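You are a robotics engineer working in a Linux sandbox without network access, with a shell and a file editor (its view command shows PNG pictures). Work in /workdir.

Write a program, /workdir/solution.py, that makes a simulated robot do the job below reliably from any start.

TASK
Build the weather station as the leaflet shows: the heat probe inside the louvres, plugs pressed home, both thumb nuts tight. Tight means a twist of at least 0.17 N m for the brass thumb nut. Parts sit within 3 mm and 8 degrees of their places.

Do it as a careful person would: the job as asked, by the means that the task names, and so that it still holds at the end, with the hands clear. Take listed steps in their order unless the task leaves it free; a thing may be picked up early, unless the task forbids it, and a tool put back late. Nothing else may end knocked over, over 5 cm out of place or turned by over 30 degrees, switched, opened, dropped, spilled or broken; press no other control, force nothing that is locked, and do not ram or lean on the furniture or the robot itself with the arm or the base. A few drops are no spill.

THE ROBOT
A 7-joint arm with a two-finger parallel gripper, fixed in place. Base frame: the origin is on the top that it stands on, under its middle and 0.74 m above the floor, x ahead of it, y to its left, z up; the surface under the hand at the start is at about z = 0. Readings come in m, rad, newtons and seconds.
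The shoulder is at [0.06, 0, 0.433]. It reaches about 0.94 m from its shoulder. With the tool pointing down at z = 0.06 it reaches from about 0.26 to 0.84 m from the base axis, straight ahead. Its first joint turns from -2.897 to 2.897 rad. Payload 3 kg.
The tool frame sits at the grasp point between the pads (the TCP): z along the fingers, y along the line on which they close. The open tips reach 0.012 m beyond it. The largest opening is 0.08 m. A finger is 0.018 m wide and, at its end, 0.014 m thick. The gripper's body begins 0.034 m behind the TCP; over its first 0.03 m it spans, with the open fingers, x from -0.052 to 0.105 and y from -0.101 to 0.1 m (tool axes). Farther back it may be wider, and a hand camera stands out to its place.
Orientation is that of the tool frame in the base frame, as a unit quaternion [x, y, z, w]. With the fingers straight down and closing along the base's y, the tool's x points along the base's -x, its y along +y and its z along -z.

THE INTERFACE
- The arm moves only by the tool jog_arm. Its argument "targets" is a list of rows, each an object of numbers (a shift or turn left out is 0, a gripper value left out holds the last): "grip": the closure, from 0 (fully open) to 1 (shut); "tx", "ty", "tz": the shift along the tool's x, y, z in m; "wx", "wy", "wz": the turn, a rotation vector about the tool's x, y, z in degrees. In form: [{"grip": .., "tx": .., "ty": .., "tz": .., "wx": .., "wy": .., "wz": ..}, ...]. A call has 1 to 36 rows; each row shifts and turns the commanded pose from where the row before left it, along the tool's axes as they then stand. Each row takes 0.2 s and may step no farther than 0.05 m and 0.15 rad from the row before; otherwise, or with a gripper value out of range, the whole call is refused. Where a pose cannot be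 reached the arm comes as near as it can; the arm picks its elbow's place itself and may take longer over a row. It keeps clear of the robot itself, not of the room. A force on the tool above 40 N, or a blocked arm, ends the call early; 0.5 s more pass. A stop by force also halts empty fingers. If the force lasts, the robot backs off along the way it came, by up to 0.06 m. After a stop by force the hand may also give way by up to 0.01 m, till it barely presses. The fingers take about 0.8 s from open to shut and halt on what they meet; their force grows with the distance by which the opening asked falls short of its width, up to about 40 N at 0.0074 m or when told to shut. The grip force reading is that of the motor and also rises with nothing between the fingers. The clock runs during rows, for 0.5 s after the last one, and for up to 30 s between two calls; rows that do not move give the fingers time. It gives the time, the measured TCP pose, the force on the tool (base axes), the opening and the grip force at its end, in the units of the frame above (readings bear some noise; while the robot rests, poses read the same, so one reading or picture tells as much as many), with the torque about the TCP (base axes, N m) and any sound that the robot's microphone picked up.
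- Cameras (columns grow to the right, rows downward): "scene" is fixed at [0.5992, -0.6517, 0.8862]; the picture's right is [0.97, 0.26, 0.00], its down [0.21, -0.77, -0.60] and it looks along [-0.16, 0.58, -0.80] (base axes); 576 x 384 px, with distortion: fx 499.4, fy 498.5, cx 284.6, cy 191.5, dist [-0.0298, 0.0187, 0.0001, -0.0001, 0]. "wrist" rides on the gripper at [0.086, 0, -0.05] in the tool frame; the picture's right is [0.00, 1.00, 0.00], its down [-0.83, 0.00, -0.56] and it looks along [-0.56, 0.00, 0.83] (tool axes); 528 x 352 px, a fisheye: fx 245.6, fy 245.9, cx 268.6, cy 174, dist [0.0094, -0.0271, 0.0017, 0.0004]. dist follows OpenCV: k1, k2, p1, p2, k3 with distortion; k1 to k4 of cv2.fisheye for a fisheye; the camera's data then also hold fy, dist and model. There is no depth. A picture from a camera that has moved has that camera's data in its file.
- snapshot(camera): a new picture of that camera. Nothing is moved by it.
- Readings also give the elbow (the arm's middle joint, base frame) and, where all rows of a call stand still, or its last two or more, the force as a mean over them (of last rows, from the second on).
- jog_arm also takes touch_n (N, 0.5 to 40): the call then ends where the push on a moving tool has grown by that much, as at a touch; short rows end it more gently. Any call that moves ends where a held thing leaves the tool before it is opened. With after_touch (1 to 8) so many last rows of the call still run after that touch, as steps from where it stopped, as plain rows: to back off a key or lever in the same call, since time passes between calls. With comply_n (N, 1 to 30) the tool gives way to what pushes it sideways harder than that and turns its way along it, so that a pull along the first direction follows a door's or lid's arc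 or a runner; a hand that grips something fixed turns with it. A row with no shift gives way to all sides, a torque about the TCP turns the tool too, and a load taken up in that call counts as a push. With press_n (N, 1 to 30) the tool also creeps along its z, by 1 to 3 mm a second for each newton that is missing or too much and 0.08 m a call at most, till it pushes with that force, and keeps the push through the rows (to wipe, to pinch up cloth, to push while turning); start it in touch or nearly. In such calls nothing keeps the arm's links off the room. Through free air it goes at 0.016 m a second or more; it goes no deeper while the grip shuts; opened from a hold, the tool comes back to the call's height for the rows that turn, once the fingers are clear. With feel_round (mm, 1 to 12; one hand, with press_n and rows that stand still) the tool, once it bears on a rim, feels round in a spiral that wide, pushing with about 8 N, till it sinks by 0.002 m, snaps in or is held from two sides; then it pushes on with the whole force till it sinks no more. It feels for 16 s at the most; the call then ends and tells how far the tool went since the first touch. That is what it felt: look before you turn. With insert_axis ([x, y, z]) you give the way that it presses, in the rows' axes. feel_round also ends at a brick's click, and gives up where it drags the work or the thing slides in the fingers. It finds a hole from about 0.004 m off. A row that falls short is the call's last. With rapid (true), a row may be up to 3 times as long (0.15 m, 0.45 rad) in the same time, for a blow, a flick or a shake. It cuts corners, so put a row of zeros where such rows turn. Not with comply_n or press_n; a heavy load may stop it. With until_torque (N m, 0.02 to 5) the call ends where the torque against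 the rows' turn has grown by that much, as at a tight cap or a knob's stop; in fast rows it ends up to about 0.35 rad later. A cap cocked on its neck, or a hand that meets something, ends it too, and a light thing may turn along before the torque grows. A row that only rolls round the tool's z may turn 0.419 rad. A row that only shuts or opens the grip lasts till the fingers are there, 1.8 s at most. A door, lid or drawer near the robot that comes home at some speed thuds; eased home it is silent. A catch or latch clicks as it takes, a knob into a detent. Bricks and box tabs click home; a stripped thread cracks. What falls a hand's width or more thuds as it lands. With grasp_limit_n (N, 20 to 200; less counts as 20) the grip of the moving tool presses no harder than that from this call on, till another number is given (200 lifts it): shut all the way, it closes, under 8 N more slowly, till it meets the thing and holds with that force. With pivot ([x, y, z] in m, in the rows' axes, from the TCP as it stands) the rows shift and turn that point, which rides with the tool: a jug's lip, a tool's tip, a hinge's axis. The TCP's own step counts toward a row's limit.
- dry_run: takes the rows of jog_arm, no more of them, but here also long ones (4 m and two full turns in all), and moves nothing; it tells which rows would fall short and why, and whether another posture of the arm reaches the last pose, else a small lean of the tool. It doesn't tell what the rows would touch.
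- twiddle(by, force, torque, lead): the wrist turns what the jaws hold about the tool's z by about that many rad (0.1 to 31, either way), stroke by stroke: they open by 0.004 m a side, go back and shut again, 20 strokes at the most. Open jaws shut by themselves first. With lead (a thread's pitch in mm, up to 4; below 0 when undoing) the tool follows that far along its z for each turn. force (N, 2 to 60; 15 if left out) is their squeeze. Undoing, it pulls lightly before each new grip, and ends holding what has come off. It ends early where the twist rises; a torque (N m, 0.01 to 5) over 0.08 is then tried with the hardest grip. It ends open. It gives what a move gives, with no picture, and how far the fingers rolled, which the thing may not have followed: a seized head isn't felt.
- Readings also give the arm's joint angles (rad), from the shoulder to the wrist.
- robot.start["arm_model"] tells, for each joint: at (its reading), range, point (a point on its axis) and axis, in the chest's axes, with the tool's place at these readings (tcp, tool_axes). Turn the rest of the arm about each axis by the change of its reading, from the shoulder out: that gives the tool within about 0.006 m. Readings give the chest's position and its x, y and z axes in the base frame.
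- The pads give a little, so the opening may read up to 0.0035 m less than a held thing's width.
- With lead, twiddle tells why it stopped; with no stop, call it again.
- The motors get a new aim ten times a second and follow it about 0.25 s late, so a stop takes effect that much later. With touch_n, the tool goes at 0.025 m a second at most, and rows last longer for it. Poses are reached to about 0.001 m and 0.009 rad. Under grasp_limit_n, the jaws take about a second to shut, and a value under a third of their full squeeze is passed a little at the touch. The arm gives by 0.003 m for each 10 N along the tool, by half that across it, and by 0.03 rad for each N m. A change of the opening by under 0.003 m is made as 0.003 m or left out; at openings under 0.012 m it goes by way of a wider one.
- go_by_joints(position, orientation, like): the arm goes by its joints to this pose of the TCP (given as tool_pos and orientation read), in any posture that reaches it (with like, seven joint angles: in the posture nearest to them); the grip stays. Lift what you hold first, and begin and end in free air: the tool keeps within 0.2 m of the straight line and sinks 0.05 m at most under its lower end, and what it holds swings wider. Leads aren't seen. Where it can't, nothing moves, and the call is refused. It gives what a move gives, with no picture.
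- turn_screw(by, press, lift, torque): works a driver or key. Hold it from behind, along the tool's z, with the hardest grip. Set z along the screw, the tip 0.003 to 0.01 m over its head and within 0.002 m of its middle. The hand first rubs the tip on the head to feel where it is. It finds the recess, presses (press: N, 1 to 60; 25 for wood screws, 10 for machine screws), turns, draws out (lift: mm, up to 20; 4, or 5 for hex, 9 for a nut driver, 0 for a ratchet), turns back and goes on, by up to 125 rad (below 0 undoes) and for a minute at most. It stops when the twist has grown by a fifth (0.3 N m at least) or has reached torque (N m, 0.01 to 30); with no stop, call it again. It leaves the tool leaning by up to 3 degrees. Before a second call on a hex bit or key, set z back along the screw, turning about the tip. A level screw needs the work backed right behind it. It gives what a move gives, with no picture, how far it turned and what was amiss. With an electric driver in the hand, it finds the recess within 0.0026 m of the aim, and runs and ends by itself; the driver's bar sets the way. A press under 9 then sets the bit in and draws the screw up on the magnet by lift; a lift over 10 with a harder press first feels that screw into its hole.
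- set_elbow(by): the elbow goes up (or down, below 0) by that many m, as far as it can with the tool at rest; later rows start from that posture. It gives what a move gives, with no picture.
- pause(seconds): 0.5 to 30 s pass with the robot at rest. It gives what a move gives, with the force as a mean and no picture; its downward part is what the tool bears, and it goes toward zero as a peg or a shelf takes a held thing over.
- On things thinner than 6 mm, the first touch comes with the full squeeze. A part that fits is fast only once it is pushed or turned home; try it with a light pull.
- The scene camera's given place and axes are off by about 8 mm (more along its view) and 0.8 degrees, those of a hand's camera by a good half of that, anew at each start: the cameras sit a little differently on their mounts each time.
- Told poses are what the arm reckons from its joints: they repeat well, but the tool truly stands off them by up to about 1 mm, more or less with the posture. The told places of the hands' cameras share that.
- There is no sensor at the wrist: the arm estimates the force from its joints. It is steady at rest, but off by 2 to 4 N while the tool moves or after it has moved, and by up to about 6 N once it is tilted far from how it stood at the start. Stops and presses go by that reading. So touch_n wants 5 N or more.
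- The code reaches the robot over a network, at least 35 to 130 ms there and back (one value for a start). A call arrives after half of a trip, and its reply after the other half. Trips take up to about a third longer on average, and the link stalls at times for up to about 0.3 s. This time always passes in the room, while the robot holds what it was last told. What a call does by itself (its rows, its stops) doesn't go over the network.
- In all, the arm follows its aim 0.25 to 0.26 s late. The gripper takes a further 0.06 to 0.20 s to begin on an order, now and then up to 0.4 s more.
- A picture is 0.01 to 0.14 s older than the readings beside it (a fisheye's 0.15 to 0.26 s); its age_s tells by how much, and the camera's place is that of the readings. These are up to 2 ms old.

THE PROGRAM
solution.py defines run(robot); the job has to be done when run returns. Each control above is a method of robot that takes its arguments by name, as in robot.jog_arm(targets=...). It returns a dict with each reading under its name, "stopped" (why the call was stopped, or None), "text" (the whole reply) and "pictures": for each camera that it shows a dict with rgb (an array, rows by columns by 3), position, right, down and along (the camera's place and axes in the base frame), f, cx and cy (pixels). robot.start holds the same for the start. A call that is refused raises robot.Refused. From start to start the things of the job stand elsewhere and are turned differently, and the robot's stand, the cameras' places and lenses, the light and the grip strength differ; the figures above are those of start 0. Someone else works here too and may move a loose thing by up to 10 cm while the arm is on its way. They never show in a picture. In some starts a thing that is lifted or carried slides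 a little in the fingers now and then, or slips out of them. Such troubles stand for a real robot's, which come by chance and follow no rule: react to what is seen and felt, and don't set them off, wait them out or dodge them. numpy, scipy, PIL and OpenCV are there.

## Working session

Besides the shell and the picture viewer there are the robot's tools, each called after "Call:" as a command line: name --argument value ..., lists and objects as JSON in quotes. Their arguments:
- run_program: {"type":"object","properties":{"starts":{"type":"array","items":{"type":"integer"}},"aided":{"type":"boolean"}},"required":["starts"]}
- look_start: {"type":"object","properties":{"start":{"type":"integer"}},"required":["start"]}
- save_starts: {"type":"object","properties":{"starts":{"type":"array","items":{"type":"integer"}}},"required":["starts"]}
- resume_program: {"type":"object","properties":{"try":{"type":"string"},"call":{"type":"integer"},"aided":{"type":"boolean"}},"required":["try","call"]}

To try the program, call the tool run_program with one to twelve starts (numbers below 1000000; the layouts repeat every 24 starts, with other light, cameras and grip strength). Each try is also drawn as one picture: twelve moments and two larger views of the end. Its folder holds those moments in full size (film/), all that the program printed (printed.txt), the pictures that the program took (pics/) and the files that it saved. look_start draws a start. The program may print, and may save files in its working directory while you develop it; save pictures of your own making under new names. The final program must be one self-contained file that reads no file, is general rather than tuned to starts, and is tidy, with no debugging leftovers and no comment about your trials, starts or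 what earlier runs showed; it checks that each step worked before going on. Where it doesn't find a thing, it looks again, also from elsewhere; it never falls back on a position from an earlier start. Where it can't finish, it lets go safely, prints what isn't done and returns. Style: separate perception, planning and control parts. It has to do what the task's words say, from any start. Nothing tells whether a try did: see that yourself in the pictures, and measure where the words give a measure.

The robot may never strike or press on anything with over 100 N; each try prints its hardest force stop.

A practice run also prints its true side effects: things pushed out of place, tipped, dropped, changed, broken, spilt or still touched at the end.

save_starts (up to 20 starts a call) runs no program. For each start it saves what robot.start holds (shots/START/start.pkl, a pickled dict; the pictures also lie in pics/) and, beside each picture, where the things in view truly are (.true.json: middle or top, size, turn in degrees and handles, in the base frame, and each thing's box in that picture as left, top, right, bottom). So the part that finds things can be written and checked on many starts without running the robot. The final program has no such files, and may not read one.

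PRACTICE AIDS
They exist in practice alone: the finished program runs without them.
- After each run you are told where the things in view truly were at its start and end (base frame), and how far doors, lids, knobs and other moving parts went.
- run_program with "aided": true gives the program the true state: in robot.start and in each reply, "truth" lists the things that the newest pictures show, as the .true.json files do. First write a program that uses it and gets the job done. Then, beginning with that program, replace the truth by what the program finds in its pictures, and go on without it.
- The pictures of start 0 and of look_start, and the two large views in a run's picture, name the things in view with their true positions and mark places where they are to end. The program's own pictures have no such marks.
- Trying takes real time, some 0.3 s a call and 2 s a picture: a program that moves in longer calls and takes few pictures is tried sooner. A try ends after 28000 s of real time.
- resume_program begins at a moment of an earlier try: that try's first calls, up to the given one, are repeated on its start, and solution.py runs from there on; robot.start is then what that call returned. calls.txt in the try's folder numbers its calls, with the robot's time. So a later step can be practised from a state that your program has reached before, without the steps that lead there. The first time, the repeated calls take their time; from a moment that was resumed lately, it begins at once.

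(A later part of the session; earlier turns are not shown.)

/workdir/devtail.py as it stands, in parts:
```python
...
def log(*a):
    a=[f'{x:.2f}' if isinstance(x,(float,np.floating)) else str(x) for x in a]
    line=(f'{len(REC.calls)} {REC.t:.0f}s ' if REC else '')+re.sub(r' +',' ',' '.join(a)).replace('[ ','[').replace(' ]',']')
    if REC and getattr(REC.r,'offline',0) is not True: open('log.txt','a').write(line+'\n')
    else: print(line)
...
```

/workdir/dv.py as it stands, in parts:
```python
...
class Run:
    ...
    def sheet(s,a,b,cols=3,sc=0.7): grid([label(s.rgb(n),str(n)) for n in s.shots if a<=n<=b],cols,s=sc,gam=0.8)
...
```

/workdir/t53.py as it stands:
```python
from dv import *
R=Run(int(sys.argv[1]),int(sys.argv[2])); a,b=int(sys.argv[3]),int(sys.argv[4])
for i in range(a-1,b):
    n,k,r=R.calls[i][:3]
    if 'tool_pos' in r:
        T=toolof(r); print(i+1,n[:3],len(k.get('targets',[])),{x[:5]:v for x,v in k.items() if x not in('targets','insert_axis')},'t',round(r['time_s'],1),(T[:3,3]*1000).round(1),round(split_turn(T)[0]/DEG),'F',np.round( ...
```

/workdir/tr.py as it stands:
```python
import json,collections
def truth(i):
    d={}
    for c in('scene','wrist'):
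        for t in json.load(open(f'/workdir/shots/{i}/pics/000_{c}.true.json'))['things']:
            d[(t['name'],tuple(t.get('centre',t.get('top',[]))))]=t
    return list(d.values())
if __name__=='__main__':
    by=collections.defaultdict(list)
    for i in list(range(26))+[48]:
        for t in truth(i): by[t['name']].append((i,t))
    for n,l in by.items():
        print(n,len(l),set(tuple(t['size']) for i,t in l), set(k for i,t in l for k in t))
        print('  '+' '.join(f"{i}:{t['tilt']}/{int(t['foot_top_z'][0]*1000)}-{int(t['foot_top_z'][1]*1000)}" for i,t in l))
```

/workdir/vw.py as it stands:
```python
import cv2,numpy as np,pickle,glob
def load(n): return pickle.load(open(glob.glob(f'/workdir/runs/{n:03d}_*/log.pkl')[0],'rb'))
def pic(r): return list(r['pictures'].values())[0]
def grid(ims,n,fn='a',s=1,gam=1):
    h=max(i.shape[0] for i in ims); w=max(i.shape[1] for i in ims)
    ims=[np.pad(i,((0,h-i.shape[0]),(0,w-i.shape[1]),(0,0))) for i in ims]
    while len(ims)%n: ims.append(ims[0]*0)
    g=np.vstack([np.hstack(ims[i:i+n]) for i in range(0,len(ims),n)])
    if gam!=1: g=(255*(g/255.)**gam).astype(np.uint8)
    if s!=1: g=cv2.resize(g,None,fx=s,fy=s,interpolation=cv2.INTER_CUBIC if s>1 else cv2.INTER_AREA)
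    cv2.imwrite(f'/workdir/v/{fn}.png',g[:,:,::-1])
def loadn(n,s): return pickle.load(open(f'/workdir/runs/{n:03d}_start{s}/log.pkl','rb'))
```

Call:
run_program --starts '[152,155,156,157,158,159,160,162,164,173]'

```text
start 152: the program ran to its end; ended at 1809 s after 874 calls; force stops 0; side effects: none; picture: runs/023_start152/film.png
truly, at the start (base frame, m): purple cell pack middle [0.03, -0.434, 0.011], turned 167.0 degrees; screen louvre middle [0.205, -0.097, 0.014], turned -90.0 degrees; screen louvre middle [0.3, -0.097, 0.014], turned -90.0 degrees; screen louvre middle [0.395, -0.097, 0.014], turned -90.0 degrees; screen louvre middle [0.214, -0.204, 0.014], turned -178.0 degrees; screen louvre middle [0.368, -0.209, 0.014], turned 0.0 degrees; screen roof middle [0.41, -0.32, 0.021], turned -90.0 degrees; cup wheel middle [0.41, -0.647, 0.022], turned 169.0 degrees; wind vane middle [0.375, -0.557, 0.022], turned 0.0 degrees; heat probe middle [0.195, -0.525, 0.039], turned -90.0 degrees; smoke sniffer middle [0.117, -0.329, 0.013], turned -12.0 degrees; logger board middle [0.255, -0.556, 0.018], turned -14.0 degrees; radio module middle [0.437, -0.548, 0.014], turned -150.0 degrees; brass thumb nut middle [0.165, -0.28, 0.013], turned 56.0 degrees; brass thumb nut middle [0.101, -0.273, 0.007], turned 20.0 degrees; cross arm middle [0.41, -0.46, 0.037], turned -90.0 degrees
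truly, at the end (base frame, m): purple cell pack middle [0.261, -0.454, 0.027], turned -91.0 degrees; screen louvre middle [0.285, -0.333, 0.095], turned -90.0 degrees; screen louvre middle [0.285, -0.332, 0.065], turned -91.0 degrees; screen louvre middle [0.286, -0.332, 0.05], turned -91.0 degrees; screen louvre middle [0.285, -0.332, 0.08], turned 89.0 degrees; screen louvre middle [0.286, -0.332, 0.035], turned -91.0 degrees; screen roof middle [0.286, -0.333, 0.117], turned -90.0 degrees; cup wheel middle [0.293, -0.281, 0.182], turned 32.0 degrees; wind vane middle [0.285, -0.383, 0.182], turned -91.0 degrees; smoke sniffer middle [0.243, -0.332, 0.03], turned -141.0 degrees; logger board middle [0.265, -0.412, 0.03], turned -90.0 degrees; radio module middle [0.265, -0.412, 0.044], turned 90.0 degrees; brass thumb nut middle [0.286, -0.296, 0.125], turned 111.0 degrees; brass thumb nut middle [0.286, -0.368, 0.125], turned -12.0 degrees; cross arm middle [0.286, -0.333, 0.148], turned -90.0 degrees; stub aerial middle [0.325, -0.409, 0.059], turned -110.0 degrees
The weather station is built.

start 155: the program ran to its end; ended at 1776 s after 868 calls; force stops 0; side effects: none; picture: runs/023_start155/film.png
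truly, at the start (base frame, m): purple cell pack middle [0.818, 0.134, 0.015], turned -171.0 degrees; screen louvre middle [0.197, 0.205, 0.014], turned 0.0 degrees; screen louvre middle [0.197, 0.3, 0.014], turned 0.0 degrees; screen louvre middle [0.197, 0.395, 0.014], turned 0.0 degrees; screen louvre middle [0.339, 0.17, 0.014], turned -176.0 degrees; screen louvre middle [0.309, 0.368, 0.014], turned 90.0 degrees; screen roof middle [0.42, 0.41, 0.021], turned 0.0 degrees; cup wheel middle [0.761, 0.436, 0.022], turned -37.0 degrees; wind vane middle [0.67, 0.419, 0.022], turned -68.0 degrees; heat probe middle [0.625, 0.195, 0.039], turned 0.0 degrees; smoke sniffer middle [0.467, 0.104, 0.013], turned -136.0 degrees; logger board middle [0.647, 0.339, 0.018], turned -135.0 degrees; radio module middle [0.679, 0.241, 0.014], turned -46.0 degrees; brass thumb nut middle [0.537, 0.122, 0.007], turned 88.0 degrees; brass thumb nut middle [0.575, 0.06, 0.007], turned -86.0 degrees; cross arm middle [0.56, 0.41, 0.037], turned 0.0 degrees
truly, at the end (base frame, m): purple cell pack middle [0.556, 0.261, 0.027], turned 0.0 degrees; screen louvre middle [0.435, 0.285, 0.095], turned 180.0 degrees; screen louvre middle [0.435, 0.285, 0.065], turned 0.0 degrees; screen louvre middle [0.435, 0.286, 0.05], turned 0.0 degrees; screen louvre middle [0.435, 0.285, 0.08], turned 180.0 degrees; screen louvre middle [0.435, 0.286, 0.035], turned 0.0 degrees; screen roof middle [0.435, 0.285, 0.117], turned 0.0 degrees; cup wheel middle [0.384, 0.292, 0.182], turned 120.0 degrees; wind vane middle [0.486, 0.285, 0.182], turned -1.0 degrees; smoke sniffer middle [0.434, 0.242, 0.03], turned -160.0 degrees; logger board middle [0.514, 0.265, 0.03], turned 0.0 degrees; radio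 module middle [0.514, 0.265, 0.044], turned 0.0 degrees; brass thumb nut middle [0.47, 0.285, 0.125], turned -94.0 degrees; brass thumb nut middle [0.398, 0.286, 0.125], turned -97.0 degrees; cross arm middle [0.435, 0.285, 0.148], turned 0.0 degrees; stub aerial middle [0.511, 0.325, 0.059], turned -16.0 degrees
The weather station is built.

start 156: the program ran to its end; ended at 1674 s after 821 calls; force stops 0; side effects: none; picture: runs/023_start156/film.png
truly, at the start (base frame, m): purple cell pack middle [0.724, 0.143, 0.016], turned -180.0 degrees; screen louvre middle [0.197, 0.3, 0.014], turned 0.0 degrees; screen louvre middle [0.197, 0.395, 0.014], turned 0.0 degrees; screen louvre middle [0.328, 0.148, 0.011], turned -68.0 degrees; screen louvre middle [0.309, 0.368, 0.014], turned 90.0 degrees; screen roof middle [0.422, 0.424, 0.021], turned -21.0 degrees; cup wheel middle [0.749, 0.401, 0.022], turned -94.0 degrees; wind vane middle [0.657, 0.374, 0.022], turned 90.0 degrees; heat probe middle [0.625, 0.195, 0.039], turned 0.0 degrees; smoke sniffer middle [0.772, 0.214, 0.019], turned -68.0 degrees; logger board middle [0.63, 0.275, 0.019], turned 0.0 degrees; radio module middle [0.69, 0.275, 0.016], turned 0.0 degrees; brass thumb nut middle [0.55, 0.02, 0.007], turned -113.0 degrees; brass thumb nut middle [0.593, 0.142, 0.008], turned 19.0 degrees; cross arm middle [0.56, 0.41, 0.037], turned 0.0 degrees; stub aerial middle [0.565, 0.188, 0.049], turned 0.0 degrees
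truly, at the end (base frame, m): purple cell pack middle [0.556, 0.263, 0.027], turned 0.0 degrees; screen louvre middle [0.435, 0.286, 0.095], turned -180.0 degrees; screen louvre middle [0.435, 0.286, 0.065], turned 0.0 degrees; screen louvre middle [0.435, 0.286, 0.05], turned 0.0 degrees; screen louvre middle [0.435, 0.287, 0.08], turned -180.0 degrees; screen louvre middle [0.435, 0.287, 0.035], turned 0.0 degrees; screen roof middle [0.435, 0.286, 0.117], turned 0.0 degrees; cup wheel middle [0.383, 0.292, 0.182], turned 121.0 degrees; wind vane middle [0.485, 0.287, 0.182], turned 0.0 degrees; smoke sniffer middle [0.435, 0.243, 0.03], turned -1.0 degrees; logger board middle [0.515, 0.267, 0.03], turned 0.0 degrees; radio module middle [0.515, 0.267, 0.044], turned -179.0 degrees; brass thumb nut middle [0.399, 0.286, 0.125], turned -134.0 degrees; brass thumb nut middle [0.471, 0.287, 0.125], turned 84.0 degrees; cross arm middle [0.435, 0.286, 0.148], turned 0.0 degrees; stub aerial middle [0.511, 0.327, 0.059], turned -15.0 degrees
The weather station is built.

start 157: the program ran to its end; ended at 1576 s after 755 calls; force stops 0; side effects: none; picture: runs/023_start157/film.png
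truly, at the start (base frame, m): purple cell pack middle [0.734, 0.083, 0.011], turned -104.0 degrees; screen louvre middle [0.247, 0.205, 0.014], turned 0.0 degrees; screen louvre middle [0.247, 0.3, 0.014], turned 0.0 degrees; screen louvre middle [0.247, 0.395, 0.014], turned 0.0 degrees; screen louvre middle [0.353, 0.117, 0.008], turned 165.0 degrees; screen louvre middle [0.359, 0.368, 0.014], turned 90.0 degrees; screen roof middle [0.47, 0.41, 0.021], turned 0.0 degrees; cup wheel middle [0.773, 0.357, 0.022], turned -179.0 degrees; wind vane middle [0.672, 0.312, 0.022], turned -127.0 degrees; heat probe middle [0.675, 0.195, 0.039], turned 0.0 degrees; smoke sniffer middle [0.695, 0.161, 0.019], turned -38.0 degrees; logger board middle [0.678, 0.238, 0.018], turned 98.0 degrees; radio module middle [0.737, 0.237, 0.014], turned 101.0 degrees; brass thumb nut middle [0.549, 0.091, 0.007], turned -110.0 degrees; brass thumb nut middle [0.358, 0.214, 0.013], turned 123.0 degrees; cross arm middle [0.61, 0.41, 0.037], turned 0.0 degrees
truly, at the end (base frame, m): purple cell pack middle [0.605, 0.26, 0.027], turned -1.0 degrees; screen louvre middle [0.484, 0.285, 0.095], turned -1.0 degrees; screen louvre middle [0.484, 0.285, 0.065], turned -1.0 degrees; screen louvre middle [0.484, 0.285, 0.035], turned -1.0 degrees; screen louvre middle [0.484, 0.285, 0.08], turned 179.0 degrees; screen louvre middle [0.484, 0.285, 0.05], turned -1.0 degrees; screen roof middle [0.484, 0.285, 0.117], turned -1.0 degrees; cup wheel middle [0.433, 0.292, 0.182], turned 119.0 degrees; wind vane middle [0.535, 0.284, 0.182], turned -1.0 degrees; smoke sniffer middle [0.483, 0.243, 0.03], turned -84.0 degrees; logger board middle [0.563, 0.265, 0.03], turned -2.0 degrees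; radio module middle [0.563, 0.265, 0.044], turned 0.0 degrees; brass thumb nut middle [0.447, 0.286, 0.125], turned -127.0 degrees; brass thumb nut middle [0.519, 0.285, 0.125], turned 76.0 degrees; cross arm middle [0.484, 0.285, 0.148], turned -1.0 degrees; stub aerial middle [0.56, 0.325, 0.059], turned -16.0 degrees
The weather station is built.

start 158: the program ran to its end; ended at 1546 s after 783 calls; force stops 0; side effects: none; picture: runs/023_start158/film.png
truly, at the start (base frame, m): purple cell pack middle [0.674, -0.366, 0.017], turned 18.0 degrees; screen louvre middle [0.249, 0.041, 0.014], turned -45.0 degrees; screen louvre middle [0.316, 0.108, 0.014], turned -45.0 degrees; screen louvre middle [0.407, 0.2, 0.014], turned 40.0 degrees; screen louvre middle [0.228, -0.124, 0.008], turned -19.0 degrees; screen louvre middle [0.443, 0.077, 0.014], turned 45.0 degrees; screen roof middle [0.552, 0.028, 0.021], turned -45.0 degrees; cup wheel middle [0.793, -0.238, 0.022], turned -62.0 degrees; wind vane middle [0.67, -0.173, 0.022], turned -161.0 degrees; heat probe middle [0.544, -0.269, 0.039], turned -45.0 degrees; smoke sniffer middle [0.506, -0.287, 0.019], turned -123.0 degrees; logger board middle [0.605, -0.216, 0.019], turned -45.0 degrees; radio module middle [0.647, -0.258, 0.016], turned -45.0 degrees; brass thumb nut middle [0.374, -0.11, 0.013], turned -10.0 degrees; brass thumb nut middle [0.439, -0.211, 0.013], turned -85.0 degrees; cross arm middle [0.651, -0.071, 0.037], turned -45.0 degrees
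truly, at the end (base frame, m): purple cell pack middle [0.543, -0.171, 0.027], turned -45.0 degrees; screen louvre middle [0.472, -0.068, 0.095], turned -44.0 degrees; screen louvre middle [0.472, -0.068, 0.065], turned -44.0 degrees; screen louvre middle [0.472, -0.068, 0.035], turned -44.0 degrees; screen louvre middle [0.472, -0.068, 0.08], turned -44.0 degrees; screen louvre middle [0.472, -0.068, 0.05], turned -44.0 degrees; screen roof middle [0.472, -0.069, 0.117], turned -45.0 degrees; cup wheel middle [0.431, -0.04, 0.181], turned -164.0 degrees; wind vane middle [0.508, -0.104, 0.182], turned -46.0 degrees; smoke sniffer middle [0.442, -0.099, 0.03], turned -130.0 degrees; logger board middle [0.515, -0.139, 0.03], turned -45.0 degrees; radio module middle [0.515, -0.139, 0.044], turned -45.0 degrees; brass thumb nut middle [0.498, -0.094, 0.125], turned -114.0 degrees; brass thumb nut middle [0.447, -0.043, 0.125], turned -172.0 degrees; cross arm middle [0.472, -0.069, 0.148], turned -44.0 degrees; stub aerial middle [0.554, -0.093, 0.059], turned -60.0 degrees
The weather station is built.

start 159: the program ran to its end; ended at 1637 s after 819 calls; force stops 0; side effects: none; picture: runs/023_start159/film.png
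truly, at the start (base frame, m): purple cell pack middle [0.22, -0.558, 0.017], turned 124.0 degrees; screen louvre middle [0.125, -0.344, 0.011], turned 177.0 degrees; screen louvre middle [0.3, -0.047, 0.014], turned -90.0 degrees; screen louvre middle [0.462, -0.035, 0.011], turned -176.0 degrees; screen louvre middle [0.23, -0.159, 0.014], turned 0.0 degrees; screen louvre middle [0.368, -0.159, 0.014], turned 0.0 degrees; screen roof middle [0.408, -0.284, 0.021], turned 128.0 degrees; cup wheel middle [0.399, -0.605, 0.022], turned -78.0 degrees; wind vane middle [0.381, -0.524, 0.022], turned 172.0 degrees; heat probe middle [0.195, -0.475, 0.039], turned -90.0 degrees; smoke sniffer middle [0.166, -0.544, 0.019], turned -75.0 degrees; logger board middle [0.25, -0.49, 0.019], turned -111.0 degrees; radio module middle [0.33, -0.468, 0.014], turned -52.0 degrees; brass thumb nut middle [0.155, -0.238, 0.013], turned 158.0 degrees; brass thumb nut middle [0.077, -0.265, 0.007], turned 166.0 degrees; cross arm middle [0.41, -0.41, 0.037], turned -90.0 degrees
truly, at the end (base frame, m): purple cell pack middle [0.262, -0.406, 0.027], turned -90.0 degrees; screen louvre middle [0.286, -0.283, 0.035], turned 90.0 degrees; screen louvre middle [0.285, -0.283, 0.08], turned -90.0 degrees; screen louvre middle [0.285, -0.283, 0.05], turned 90.0 degrees; screen louvre middle [0.286, -0.283, 0.095], turned -90.0 degrees; screen louvre middle [0.285, -0.283, 0.065], turned -90.0 degrees; screen roof middle [0.285, -0.284, 0.117], turned 90.0 degrees; cup wheel middle [0.278, -0.235, 0.182], turned 150.0 degrees; wind vane middle [0.286, -0.334, 0.182], turned -91.0 degrees; smoke sniffer middle [0.242, -0.283, 0.03], turned 84.0 degrees; logger board middle [0.266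, -0.363, 0.03], turned 90.0 degrees; radio module middle [0.265, -0.363, 0.044], turned -88.0 degrees; brass thumb nut middle [0.285, -0.319, 0.125], turned 93.0 degrees; brass thumb nut middle [0.285, -0.247, 0.125], turned 161.0 degrees; cross arm middle [0.285, -0.284, 0.148], turned -90.0 degrees; stub aerial middle [0.326, -0.359, 0.059], turned -106.0 degrees
The weather station is built.

start 160: the program ran to its end; ended at 1520 s after 764 calls; force stops 0; side effects: none; picture: runs/023_start160/film.png
truly, at the start (base frame, m): purple cell pack middle [0.754, 0.144, 0.016], turned -40.0 degrees; screen louvre middle [0.287, 0.06, 0.008], turned 132.0 degrees; screen louvre middle [0.147, 0.3, 0.014], turned 0.0 degrees; screen louvre middle [0.147, 0.395, 0.014], turned 0.0 degrees; screen louvre middle [0.423, 0.067, 0.008], turned 121.0 degrees; screen louvre middle [0.259, 0.368, 0.014], turned 90.0 degrees; screen roof middle [0.37, 0.41, 0.021], turned 0.0 degrees; cup wheel middle [0.728, 0.383, 0.022], turned -57.0 degrees; wind vane middle [0.607, 0.374, 0.022], turned 90.0 degrees; heat probe middle [0.575, 0.195, 0.039], turned 0.0 degrees; smoke sniffer middle [0.591, 0.154, 0.019], turned 132.0 degrees; logger board middle [0.58, 0.275, 0.019], turned 0.0 degrees; radio module middle [0.486, 0.365, 0.014], turned -82.0 degrees; brass thumb nut middle [0.631, 0.159, 0.013], turned -3.0 degrees; brass thumb nut middle [0.537, 0.074, 0.007], turned -108.0 degrees; cross arm middle [0.51, 0.41, 0.037], turned 0.0 degrees
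truly, at the end (base frame, m): purple cell pack middle [0.506, 0.261, 0.027], turned 0.0 degrees; screen louvre middle [0.384, 0.285, 0.095], turned -180.0 degrees; screen louvre middle [0.384, 0.285, 0.08], turned 0.0 degrees; screen louvre middle [0.384, 0.285, 0.05], turned 0.0 degrees; screen louvre middle [0.384, 0.284, 0.065], turned -180.0 degrees; screen louvre middle [0.384, 0.285, 0.035], turned 0.0 degrees; screen roof middle [0.384, 0.285, 0.117], turned 0.0 degrees; cup wheel middle [0.332, 0.291, 0.182], turned 120.0 degrees; wind vane middle [0.434, 0.285, 0.182], turned 0.0 degrees; smoke sniffer middle [0.384, 0.242, 0.03], turned 65.0 degrees; logger board middle [0.464, 0.265, 0.03], turned 0.0 degrees; radio module middle [0.464, 0.265, 0.044], turned 0.0 degrees; brass thumb nut middle [0.42, 0.285, 0.125], turned 34.0 degrees; brass thumb nut middle [0.348, 0.285, 0.125], turned -159.0 degrees; cross arm middle [0.384, 0.285, 0.148], turned 0.0 degrees; stub aerial middle [0.46, 0.325, 0.059], turned -29.0 degrees
The weather station is built.

start 162: the program ran to its end; ended at 2761 s after 1202 calls; force stops 2, the hardest at 41 N; side effects: none; picture: runs/023_start162/film.png
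truly, at the start (base frame, m): purple cell pack middle [0.33, -0.197, 0.011], turned 126.0 degrees; screen louvre middle [0.214, 0.076, 0.014], turned -45.0 degrees; screen louvre middle [0.281, 0.144, 0.014], turned -45.0 degrees; screen louvre middle [0.4, 0.26, 0.011], turned 78.0 degrees; screen louvre middle [0.278, -0.062, 0.011], turned 80.0 degrees; screen louvre middle [0.408, 0.112, 0.014], turned 45.0 degrees; screen roof middle [0.513, 0.073, 0.021], turned -35.0 degrees; cup wheel middle [0.785, -0.192, 0.022], turned 29.0 degrees; wind vane middle [0.659, -0.129, 0.022], turned 45.0 degrees; heat probe middle [0.509, -0.233, 0.039], turned -45.0 degrees; smoke sniffer middle [0.548, -0.306, 0.019], turned 167.0 degrees; logger board middle [0.569, -0.18, 0.019], turned -45.0 degrees; radio module middle [0.598, -0.134, 0.014], turned -133.0 degrees; brass thumb nut middle [0.414, -0.298, 0.007], turned 27.0 degrees; brass thumb nut middle [0.521, -0.375, 0.007], turned -83.0 degrees; cross arm middle [0.615, -0.035, 0.037], turned -45.0 degrees
truly, at the end (base frame, m): purple cell pack middle [0.509, -0.129, 0.027], turned -43.0 degrees; screen louvre middle [0.435, -0.029, 0.065], turned -42.0 degrees; screen louvre middle [0.434, -0.03, 0.05], turned -42.0 degrees; screen louvre middle [0.434, -0.029, 0.095], turned 138.0 degrees; screen louvre middle [0.434, -0.03, 0.08], turned 138.0 degrees; screen louvre middle [0.434, -0.03, 0.035], turned -42.0 degrees; screen roof middle [0.434, -0.029, 0.117], turned -42.0 degrees; cup wheel middle [0.392, -0.002, 0.181], turned -162.0 degrees; wind vane middle [0.472, -0.063, 0.182], turned -42.0 degrees; smoke sniffer middle [0.405, -0.061, 0.03], turned -56.0 degrees; logger board middle [0.48,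 -0.098, 0.03], turned 137.0 degrees; radio module middle [0.48, -0.098, 0.044], turned 136.0 degrees; brass thumb nut middle [0.408, -0.005, 0.125], turned 7.0 degrees; brass thumb nut middle [0.461, -0.053, 0.125], turned -112.0 degrees; cross arm middle [0.434, -0.029, 0.148], turned -42.0 degrees; stub aerial middle [0.517, -0.051, 0.059], turned -72.0 degrees
The weather station is built.

start 164: the program ran to its end; ended at 1678 s after 816 calls; force stops 0; side effects: none; picture: runs/023_start164/film.png
truly, at the start (base frame, m): purple cell pack middle [0.576, 0.046, 0.011], turned 22.0 degrees; screen louvre middle [0.247, 0.205, 0.014], turned 0.0 degrees; screen louvre middle [0.247, 0.3, 0.014], turned 0.0 degrees; screen louvre middle [0.247, 0.395, 0.014], turned 0.0 degrees; screen louvre middle [0.299, 0.073, 0.008], turned 113.0 degrees; screen louvre middle [0.359, 0.368, 0.014], turned 90.0 degrees; screen roof middle [0.46, 0.431, 0.021], turned -166.0 degrees; cup wheel middle [0.78, 0.372, 0.022], turned 176.0 degrees; wind vane middle [0.709, 0.401, 0.022], turned 120.0 degrees; heat probe middle [0.675, 0.195, 0.039], turned 0.0 degrees; smoke sniffer middle [0.79, 0.094, 0.013], turned -126.0 degrees; logger board middle [0.739, 0.252, 0.018], turned 35.0 degrees; radio module middle [0.71, 0.337, 0.014], turned -12.0 degrees; brass thumb nut middle [0.604, 0.151, 0.013], turned -165.0 degrees; brass thumb nut middle [0.405, 0.081, 0.007], turned 40.0 degrees; cross arm middle [0.61, 0.41, 0.037], turned 0.0 degrees
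truly, at the end (base frame, m): purple cell pack middle [0.606, 0.263, 0.027], turned 0.0 degrees; screen louvre middle [0.484, 0.286, 0.08], turned -180.0 degrees; screen louvre middle [0.484, 0.286, 0.065], turned 0.0 degrees; screen louvre middle [0.484, 0.286, 0.035], turned 0.0 degrees; screen louvre middle [0.484, 0.286, 0.095], turned -180.0 degrees; screen louvre middle [0.484, 0.286, 0.05], turned 0.0 degrees; screen roof middle [0.484, 0.286, 0.117], turned -180.0 degrees; cup wheel middle [0.433, 0.292, 0.182], turned 120.0 degrees; wind vane middle [0.534, 0.286, 0.182], turned 0.0 degrees; smoke sniffer middle [0.484, 0.243, 0.03], turned -43.0 degrees; logger board middle [0.564, 0.266, 0.03], turned 0.0 degrees; radio module middle [0.564, 0.266, 0.044], turned 1.0 degrees; brass thumb nut middle [0.52, 0.286, 0.125], turned -115.0 degrees; brass thumb nut middle [0.448, 0.286, 0.125], turned -4.0 degrees; cross arm middle [0.484, 0.286, 0.148], turned 0.0 degrees; stub aerial middle [0.559, 0.326, 0.059], turned -16.0 degrees
The weather station is built.

start 173: the program ran to its end; ended at 1852 s after 895 calls; force stops 0; side effects: none; picture: runs/023_start173/film.png
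truly, at the start (base frame, m): purple cell pack middle [0.714, 0.008, 0.011], turned 175.0 degrees; screen louvre middle [0.197, 0.205, 0.014], turned 0.0 degrees; screen louvre middle [0.197, 0.3, 0.014], turned 0.0 degrees; screen louvre middle [0.197, 0.395, 0.014], turned 0.0 degrees; screen louvre middle [0.309, 0.23, 0.014], turned 90.0 degrees; screen louvre middle [0.309, 0.368, 0.014], turned 90.0 degrees; screen roof middle [0.42, 0.41, 0.021], turned 0.0 degrees; cup wheel middle [0.758, 0.486, 0.018], turned 72.0 degrees; wind vane middle [0.643, 0.327, 0.022], turned -7.0 degrees; heat probe middle [0.625, 0.195, 0.039], turned 0.0 degrees; smoke sniffer middle [0.803, 0.215, 0.019], turned -141.0 degrees; logger board middle [0.63, 0.275, 0.019], turned 0.0 degrees; radio module middle [0.671, 0.412, 0.014], turned 137.0 degrees; brass thumb nut middle [0.386, 0.172, 0.013], turned -42.0 degrees; brass thumb nut middle [0.365, 0.041, 0.007], turned -163.0 degrees; cross arm middle [0.56, 0.41, 0.037], turned 0.0 degrees
truly, at the end (base frame, m): purple cell pack middle [0.555, 0.262, 0.027], turned 0.0 degrees; screen louvre middle [0.434, 0.286, 0.095], turned 180.0 degrees; screen louvre middle [0.434, 0.286, 0.08], turned 0.0 degrees; screen louvre middle [0.434, 0.286, 0.05], turned 0.0 degrees; screen louvre middle [0.434, 0.286, 0.065], turned 0.0 degrees; screen louvre middle [0.434, 0.286, 0.035], turned 0.0 degrees; screen roof middle [0.434, 0.286, 0.117], turned 0.0 degrees; cup wheel middle [0.396, 0.287, 0.182], turned 1.0 degrees; wind vane middle [0.484, 0.286, 0.182], turned 0.0 degrees; smoke sniffer middle [0.434, 0.243, 0.03], turned -49.0 degrees; logger board middle [0.514, 0.266, 0.03], turned 0.0 degrees; radio module middle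 [0.514, 0.266, 0.044], turned -180.0 degrees; brass thumb nut middle [0.398, 0.286, 0.125], turned -99.0 degrees; brass thumb nut middle [0.47, 0.286, 0.125], turned 167.0 degrees; cross arm middle [0.434, 0.286, 0.148], turned 0.0 degrees; stub aerial middle [0.51, 0.326, 0.059], turned -16.0 degrees
The weather station is built.
```

```bash
cd /workdir; cat > su.sh <<'EOF'
#!/bin/bash
r=$1; shift
for s in "$@"; do f=runs/0${r}_start$s/log.txt; echo "== $s snaps $(grep -c snap $f) $(grep END $f)"; awk '/=====/{st=$4} /SETBACK/{c=$1; $1=$2=$3=""; printf "[%s@%s%s]", st, c, substr($0,3,32)} /set down/{printf "(sd%s)",st} /feel/&&st!=4{printf "(feel%s)",st} /escape/{printf "(esc%s)",st} /UNFOLD/{printf "(UNF)"} /heard/&&!/snap/{printf "{%s %s}",st,$0} /stopped/&&!/left the tool/{printf "<%s %s>",st,substr($0,1,70)}' $f; echo; done
EOF
chmod +x su.sh; ./su.sh 23 152 155 156 157 158 159 160 162 164 173
```

```text
== 152 snaps 7 874 1809s END real 3822 cpu 237
(feel2)[3@130 it slipped out of the fingers][4@190 it slipped out of the fingers](sd4)[4@231 it lay awkwardly](sd4)[4@264 it lay awkwardly][11@470 it was not where it had been](esc14)(UNF)(feel14)
== 155 snaps 7 868 1776s END real 3902 cpu 254
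(sd10)[11@402 it slipped out of the fingers](esc14)(UNF)[15@702 it slipped out of the fingers](sd15)[15@743 it lay awkwardly](feel15)
== 156 snaps 7 821 1674s END real 3622 cpu 204
(sd3)[3@165 it lay awkwardly](sd3)[3@194 it lay awkwardly](esc14)(UNF)
== 157 snaps 7 755 1576s END real 3613 cpu 213
(esc14)(UNF)
== 158 snaps 7 783 1546s END real 3570 cpu 199
(sd3)[3@157 it lay awkwardly](esc14)(UNF)(feel15)
== 159 snaps 7 819 1637s END real 3517 cpu 203
[2@103 it lay otherwise than it had se][3@153 it slipped out of the fingers](sd3)[3@194 it lay awkwardly](esc14)(UNF)(feel16)
== 160 snaps 7 764 1520s END real 3402 cpu 191
(sd3)[3@156 it lay awkwardly](esc14)(UNF)
== 162 snaps 7 1202 2761s END real 5604 cpu 523
[7@261 it was not where it had been][7@278 the station is not where it was][7@288 the station is not where it was][7@292 the station is not where it was][7@302 the station is not where it was][7@306 the station is not where it was][7@318 the station is not where it was][7@322 the station is not where it was][7@333 the station is not where it was][7@337 the station is not where it was][7@347 the station is not where it was][7@351 the station is not where it was][7@361 the station is not where it was][9@406 there is no way to it][9@412 there is no way to it](esc9)(esc9)(esc9)[9@430 there is no way to it](esc9)(esc9)(esc9)[9@442 there is no way to it](esc9)(esc9)(esc9)[9@460 there is no way to it](esc9)(esc9)(esc9)[9@472 there is no way to it](esc9)(esc9)(esc9)[9@502 there is no way to it](esc9)(esc9)(esc9)[9@514 there is no way to it](esc9)(esc9)(esc9)[9@532 there is no way to it](esc9)(esc9)(esc9)[9@544 there is no way to it](esc9)(esc9)(esc9)[9@562 there is no way to it](esc9)(esc9)(esc9)[9@574 there is no way to it]<12 796 1912s stopped stopped in row 32: the force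 on the tool passed its >(feel13)(esc14)(UNF)<14 933 2188s stopped stopped in row 4: the force on the tool passed its l>(feel14)(feel14)(feel14)(feel14)(feel14)[14@1012 it did not sit right][14@1028 it was not where it had been](sd14)[14@1065 it lay awkwardly]
== 164 snaps 7 816 1678s END real 3796 cpu 270
[4@165 there is no way to it][10@355 it was not where it had been][10@368 it slipped out of the fingers](feel12)(esc14)(UNF)
== 173 snaps 7 895 1852s END real 3966 cpu 259
[10@332 it lay otherwise than it had se](sd10)[10@375 it was not where it had been](sd13)[13@671 it lay awkwardly][13@711 it lay awkwardly](esc14)(UNF)(feel15)
```

View /workdir/runs/023_start162/film.png

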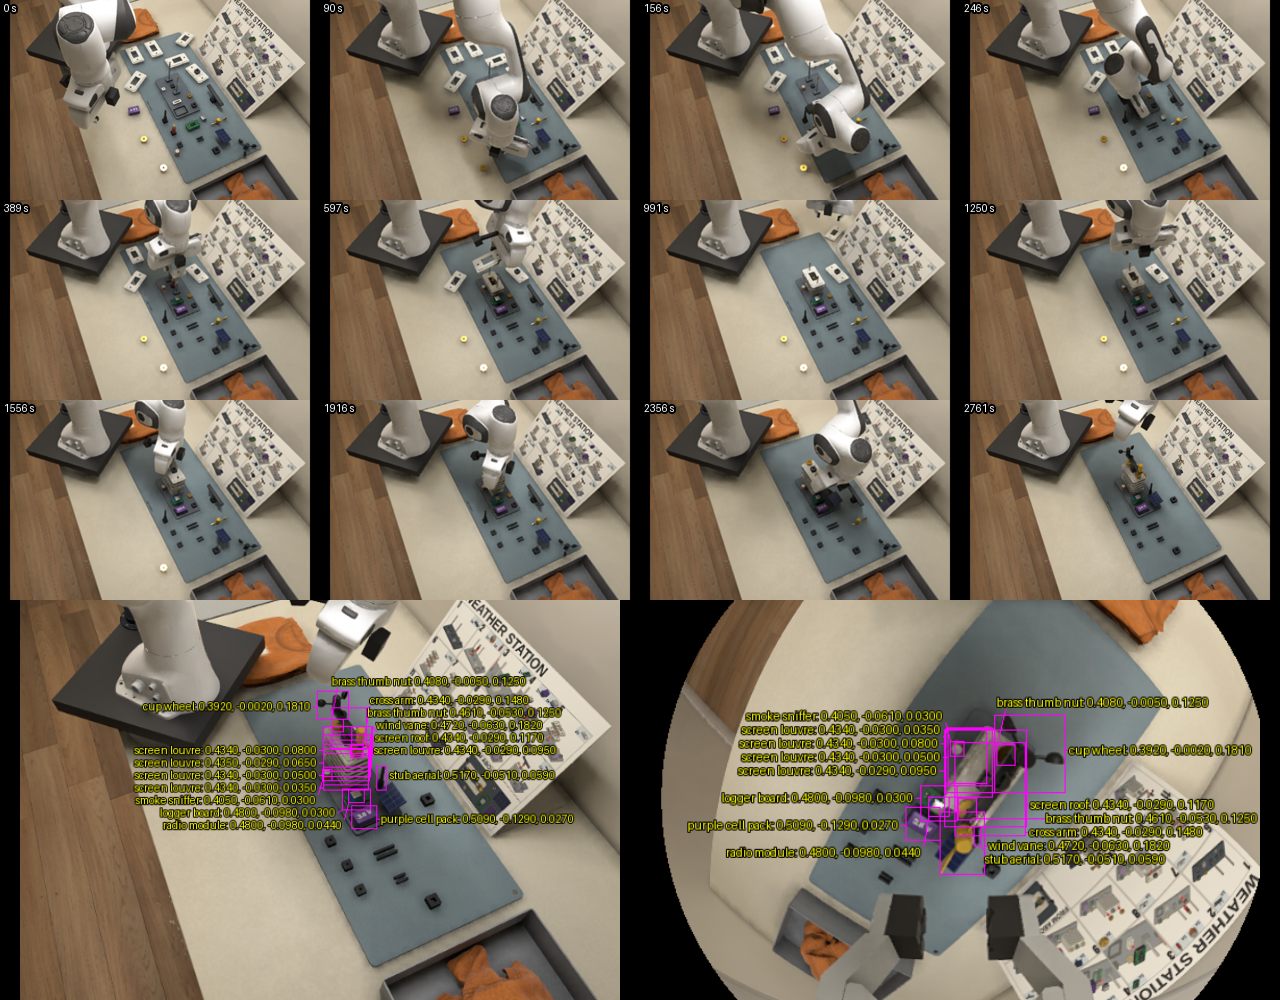

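```bash
cd /workdir && f=runs/023_start162/log.txt; awk '$1>=255 && $1<=306' $f | cut -c1-130; echo ...; awk '$1>=357 && $1<=378' $f | cut -c1-130; python -c "
from dv import *
R=Run(23,162); R.sheet(274,292)"
```

```text
255 468s search screen louvre [0.4 0.26 0.] 0.26 0.77 [0.43 0.32 0.01] 
261 484s search screen louvre [0.43 0.32 0.01] 0.19 0.89 [0.43 0.32 0.01] 
261 484s SETBACK it was not where it had been
261 484s plan 82
265 502s take cost 2.97 w 56 open 68 lean 27 pitch 30 at [34. 0. 14.]
265 502s seen 1.20 0.87 [0.9 0.7 -1.4 -0.1 3.5 -0.1] 
268 507s seen 1.23 0.87 [-0.1 0.2 -0.7 0.1 -0.2 -0.] 
272 512s shut 55.50
274 514s held [0.89 0.87 0.84 0.84 -0.11 0.04] [0.3 0.4 -0.2 0.4 -0.3 1.]
278 522s held [0.88 0.86 0.83 0.83 -0.12 -0.57] [0.1 -0. -0.2 -0.2 -0. -0.1]
278 522s base 0.14 [0.5 0.1 -0.5 0. -0.1 -0.]
278 522s base 6 0.14 [0.5 0.1 -0.5 0. -0.1 -0.]
278 522s SETBACK the station is not where it was
284 537s base 8 0.43 [-0.1 -0.5 -0.5 0. -0.1 -0.8]
288 546s held [0.84 0.83 0.79 0.79 -0.1 -0.59] [-0. -0. -0. 0. -0. -0.]
288 546s base 0.12 [0.2 1.3 -0.1 0. -0. 1.]
288 546s base 6 0.12 [0.2 1.3 -0.1 0. -0. 1.]
288 546s SETBACK the station is not where it was
292 552s held [0.86 0.85 0.82 0.82 -0.11 -0.71] [-0. -0. 0.1 -0.1 -0. -0.1]
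292 552s base 0.15 [0.6 1.3 -0.2 0. -0. 1.1]
292 552s base 6 0.15 [0.6 1.3 -0.2 0. -0. 1.1]
292 552s SETBACK the station is not where it was
298 566s base 8 0.43 [0.1 0.4 0.2 -0. 0. 0.5]
302 575s held [0.72 0.81 0.78 0.78 -0.07 -0.62] [-1.2 -0.1 1.7 -0.1 -3. -0.3]
302 575s base 0.17 [0.1 0.1 -0.2 0.1 -0. -0.2]
302 575s base 6 0.17 [0.1 0.1 -0.2 0.1 -0. -0.2]
302 575s SETBACK the station is not where it was
306 581s held [0.82 0.81 0.78 0.78 -0.07 -0.49] [0.1 -0. -0. -0.1 -0.2 -0.1]
306 581s base 0.14 [-0.5 2.1 -0.4 0.1 -0. 1.3]
306 581s base 6 0.14 [-0.5 2.1 -0.4 0.1 -0. 1.3]
306 581s SETBACK the station is not where it was
...
357 688s base 8 0.50 [-0.7 -0.6 0.1 0.1 -0. -0.4]
361 696s held [0.42 0.81 0.78 0.78 0.08 -0.16] [-1.9 -0. 2.2 -0. -4.5 -0.1]
361 696s base 0.20 [0.8 0.9 -0.3 0. -0. 0.6]
361 696s base 6 0.20 [0.8 0.9 -0.3 0. -0. 0.6]
361 696s SETBACK the station is not where it was
365 702s held [0.87 0.85 0.82 0.82 0.03 0.03] [0.1 -0. -0.1 -0. -0.2 -0.1]
365 702s base 0.37 [0.8 0.7 0.3 -0. 0. 0.9]
367 705s held [0.89 0.87 0.84 0.84 -0.09 0.07] [0. 0. -0. 0. -0. 0.]
367 705s base 0.46 [0. -0.1 -0.2 0.1 0. -0.1]
371 712s poke [-0.44 0.36 65.68] 0.16
371 712s poke [-0.44 0.36 65.68] 0.16
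372 716s poke [-0.08 0.57 -0.56] 0.23
375 719s base 0.67 [-0.3 0.3 0.3 -0.1 -0.2 -0.]
375 719s after 0.85 [-0.2 0.1 -0.4 0.3 -0.1 -0.1] 
375 719s ===== 8 screen louvre real 1500 cpu 128
375 719s plan 42
```

View /workdir/v/a.png

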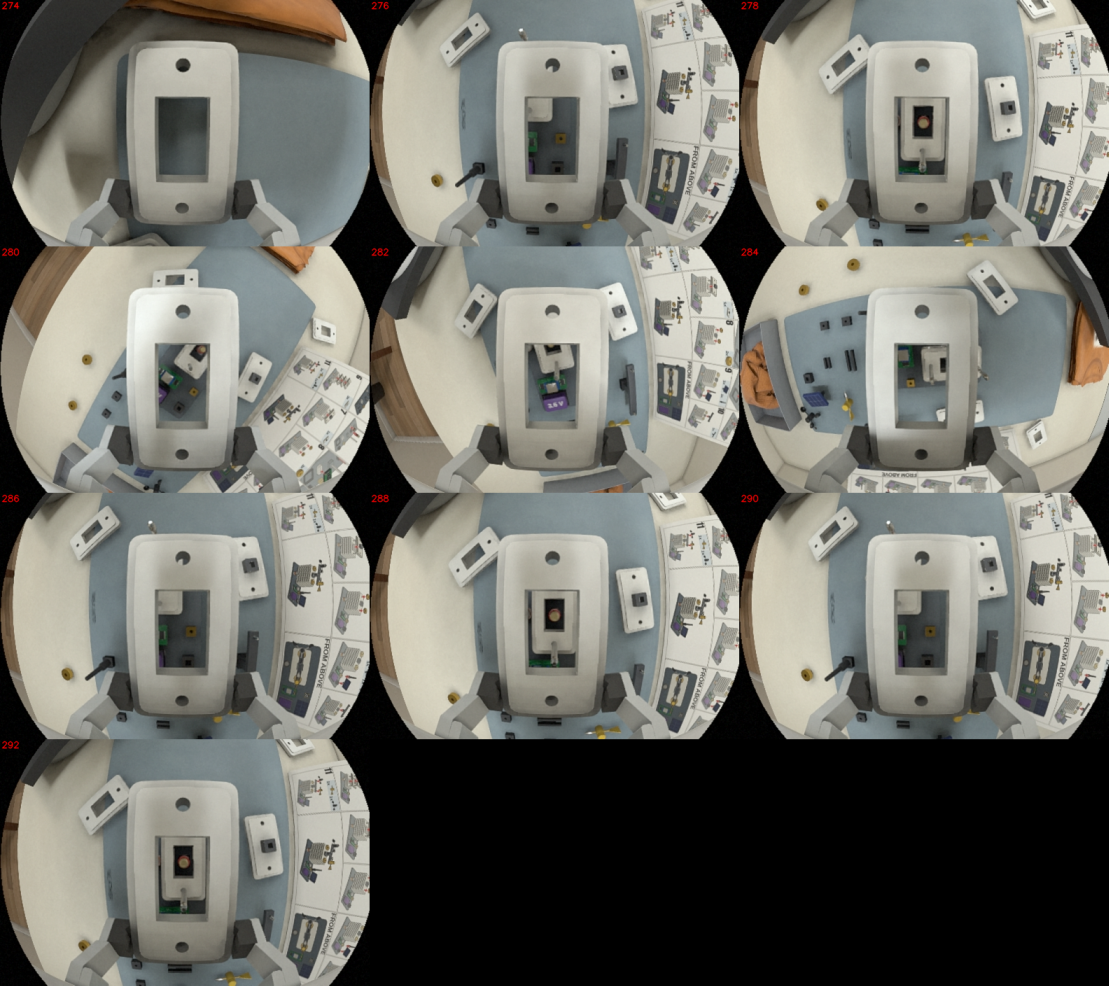

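```bash
cd /workdir && f=runs/023_start162/log.txt; awk '$1>=400 && $1<=446' $f | cut -c1-130; echo ...; awk '$1>=570 && $1<=612' $f | cut -c1-130; python t53.py 23 162 400 432 q | cut -c1-150
```

```text
402 767s base 0.68 [0.1 -0.7 -0.3 0.1 -0.1 -0.]
402 767s after 0.72 [-0.2 0. -0.2 0.1 0.2 -0.] 
402 767s ===== 9 screen louvre real 1588 cpu 136
402 767s plan 8
406 786s SETBACK there is no way to it
406 786s plan 8
412 806s SETBACK there is no way to it
418 820s base 8 0.64 [0.2 0.3 -0. 0. 0. 0.1]
418 820s plan 8
420 833s escape [0.41 0.26 0.15] [0.98 0.3 -0.28 2.6 0.32 0.27 1.88]
424 846s escape [0.41 0.26 0.15] [0.81 0.3 -0.13 2.6 0.16 0.25 2.]
428 859s escape [0.41 0.26 0.15] [0.8 0.29 -0.13 2.6 0.16 0.26 2.]
430 864s SETBACK there is no way to it
430 864s plan 8
432 876s escape [0.41 0.26 0.15] [0.81 0.3 -0.14 2.6 0.15 0.24 2.01]
436 890s escape [0.4 0.26 0.15] [0.79 0.29 -0.12 2.61 0.15 0.26 2.]
440 903s escape [0.41 0.26 0.15] [0.81 0.3 -0.13 2.6 0.15 0.25 2.]
442 908s SETBACK there is no way to it
...
572 1338s escape [0.41 0.26 0.15] [0.8 0.3 -0.13 2.6 0.15 0.25 1.99]
574 1343s SETBACK there is no way to it
580 1356s base 8 0.62 [0.1 0.1 0.2 0. 0. -0.]
592 1377s find 0.66 screen louvre 0.71 
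592 1377s plan 2
594 1398s take cost 6.36 w 29 open 43 lean 0 pitch 0 at [-36. 0. 13.]
594 1398s seen 0.80 0.67 [1.3 -0.4 -1.6 -0.4 -0.2 -0.3] 
597 1403s seen 0.82 0.70 [-0. -0. -0.1 0.2 0. -0.] 
601 1407s shut 28.30
603 1410s held [0.26 0.31 0.58 0.58 0.13 -0.18] [-1.5 -0.6 -2.9 -4.4 0.9 2.3]
607 1418s held [0.64 0.63 0.74 0.74 0.74 0.74] [1.4 0.5 -1.9 -2.1 -1.2 -2.1]
607 1418s base 0.67 [-0.1 0.5 -0.8 0. -0.2 0.]
609 1420s held [0.79 0.77 0.74 0.74 0.74 0.74] [0. -0. 0. -0. 0.1 -0.]
609 1420s base 0.68 [-0. -0. 0. -0. 0. 0.]
400 jog 1 {} t 764.8 [427.  -21.3 113.7] -45 F [-1.  1. -1.] gap 62.3  [ 0.26  0.39 -0.3   2.56  0.67  0.58  0.11]
401 jog 9 {} t 767.2 [426.8 -22.  158.5] -45 F [ 1.  1. -3.] gap 62.3  [ 0.3   0.24 -0.38  2.61  0.53  0.65  0.23]
403 jog 14 {} t 781.0 [406.1 257.3 149.9] -84 F [-1. -1. -3.] gap 79.2  [ 1.05  0.32 -0.33  2.59  0.41  0.26  1.82]
405 jog 6 {} t 786.1 [405.5 256.1 154.1] -84 F [-1. -2. -2.] gap 79.2  [ 1.06  0.31 -0.35  2.6   0.39  0.28  1.83]
407 jog 6 {} t 795.4 [406.3 257.1 150.2] -84 F [-0. -2. -0.] gap 79.2  [ 1.05  0.32 -0.33  2.59  0.4   0.27  1.82]
409 jog 6 {} t 800.6 [405.  256.5 154.3] -84 F [ 0. -2. -2.] gap 79.2  [ 1.06  0.31 -0.35  2.6   0.39  0.28  1.83]
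411 jog 6 {} t 805.9 [405.8 256.6 149.7] -84 F [ 0.  1. -1.] gap 79.2  [ 1.05  0.32 -0.33  2.59  0.41  0.25  1.82]
413 jog 21 {} t 812.2 [490.1 -71.1 291.9] -9 F [ 2. -0. -2.] gap 79.2  [ 0.35  0.18 -0.52  2.2   0.08  1.29 -0.07]
415 jog 14 {} t 815.6 [456.4 -52.3 262. ] -59 F [ 0.  0. -1.] gap 79.2  [ 0.34 -0.04 -0.54  2.58  0.25  0.81  0.64]
417 jog 20 {} t 820.4 [456.3 -76.8 262.7] 41 F [-2. -2. -4.] gap 79.2  [ 0.35 -0.04 -0.48  2.58 -0.32  0.81 -0.59]
419 jog 24 {} t 833.3 [406.5 256.2 153.9] -85 F [ 1. -1. -1.] gap 79.2  [ 0.98  0.3  -0.28  2.6   0.32  0.26  1.88]
421 go_ 0 {'posit': [0.3977769789465079, 0.24974838916309275, 0.3], 'like': [0.6368471170005953, -0.16354881823015313, 0.00012578946430420637, 2.64018
422 jog 2 {} t 838.3 [397.7 249.7 300. ] 36 F [-0. -2. -4.] gap 79.2  [ 0.63 -0.16  0.    2.64  0.    0.66  0.  ]
423 jog 24 {} t 846.2 [406.3 257.  150.5] -84 F [-0. -2. -1.] gap 79.2  [ 0.8   0.3  -0.13  2.6   0.16  0.25  2.  ]
425 go_ 0 {'posit': [0.3973349994119048, 0.25034487246926496, 0.3], 'like': [0.6386147049824243, -0.16354881823015333, 0.00012578946430388702, 2.64018
426 jog 2 {} t 851.4 [397.2 250.3 300. ] 36 F [-2. -1. -2.] gap 79.2  [ 0.68 -0.16 -0.04  2.64 -0.01  0.67  0.01]
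427 jog 24 {} t 859.3 [405.7 257.2 153.6] -84 F [-0. -2. -3.] gap 79.2  [ 0.8   0.29 -0.13  2.6   0.16  0.26  2.  ]
429 go_ 0 {'posit': [0.3970336093333476, 0.250750359723776, 0.3], 'like': [0.639817630186461, -0.1635488182301532, 0.00012578946430410266, 2.640183065
430 jog 2 {} t 864.4 [397.1 250.6 300. ] 37 F [-0. -0. -2.] gap 79.2  [ 0.68 -0.16 -0.04  2.64 -0.01  0.67  0.  ]
431 jog 24 {} t 876.5 [406.  256.7 150.7] -84 F [ 1. -2. -2.] gap 79.2  [ 0.81  0.3  -0.14  2.6   0.15  0.24  2.01]
```

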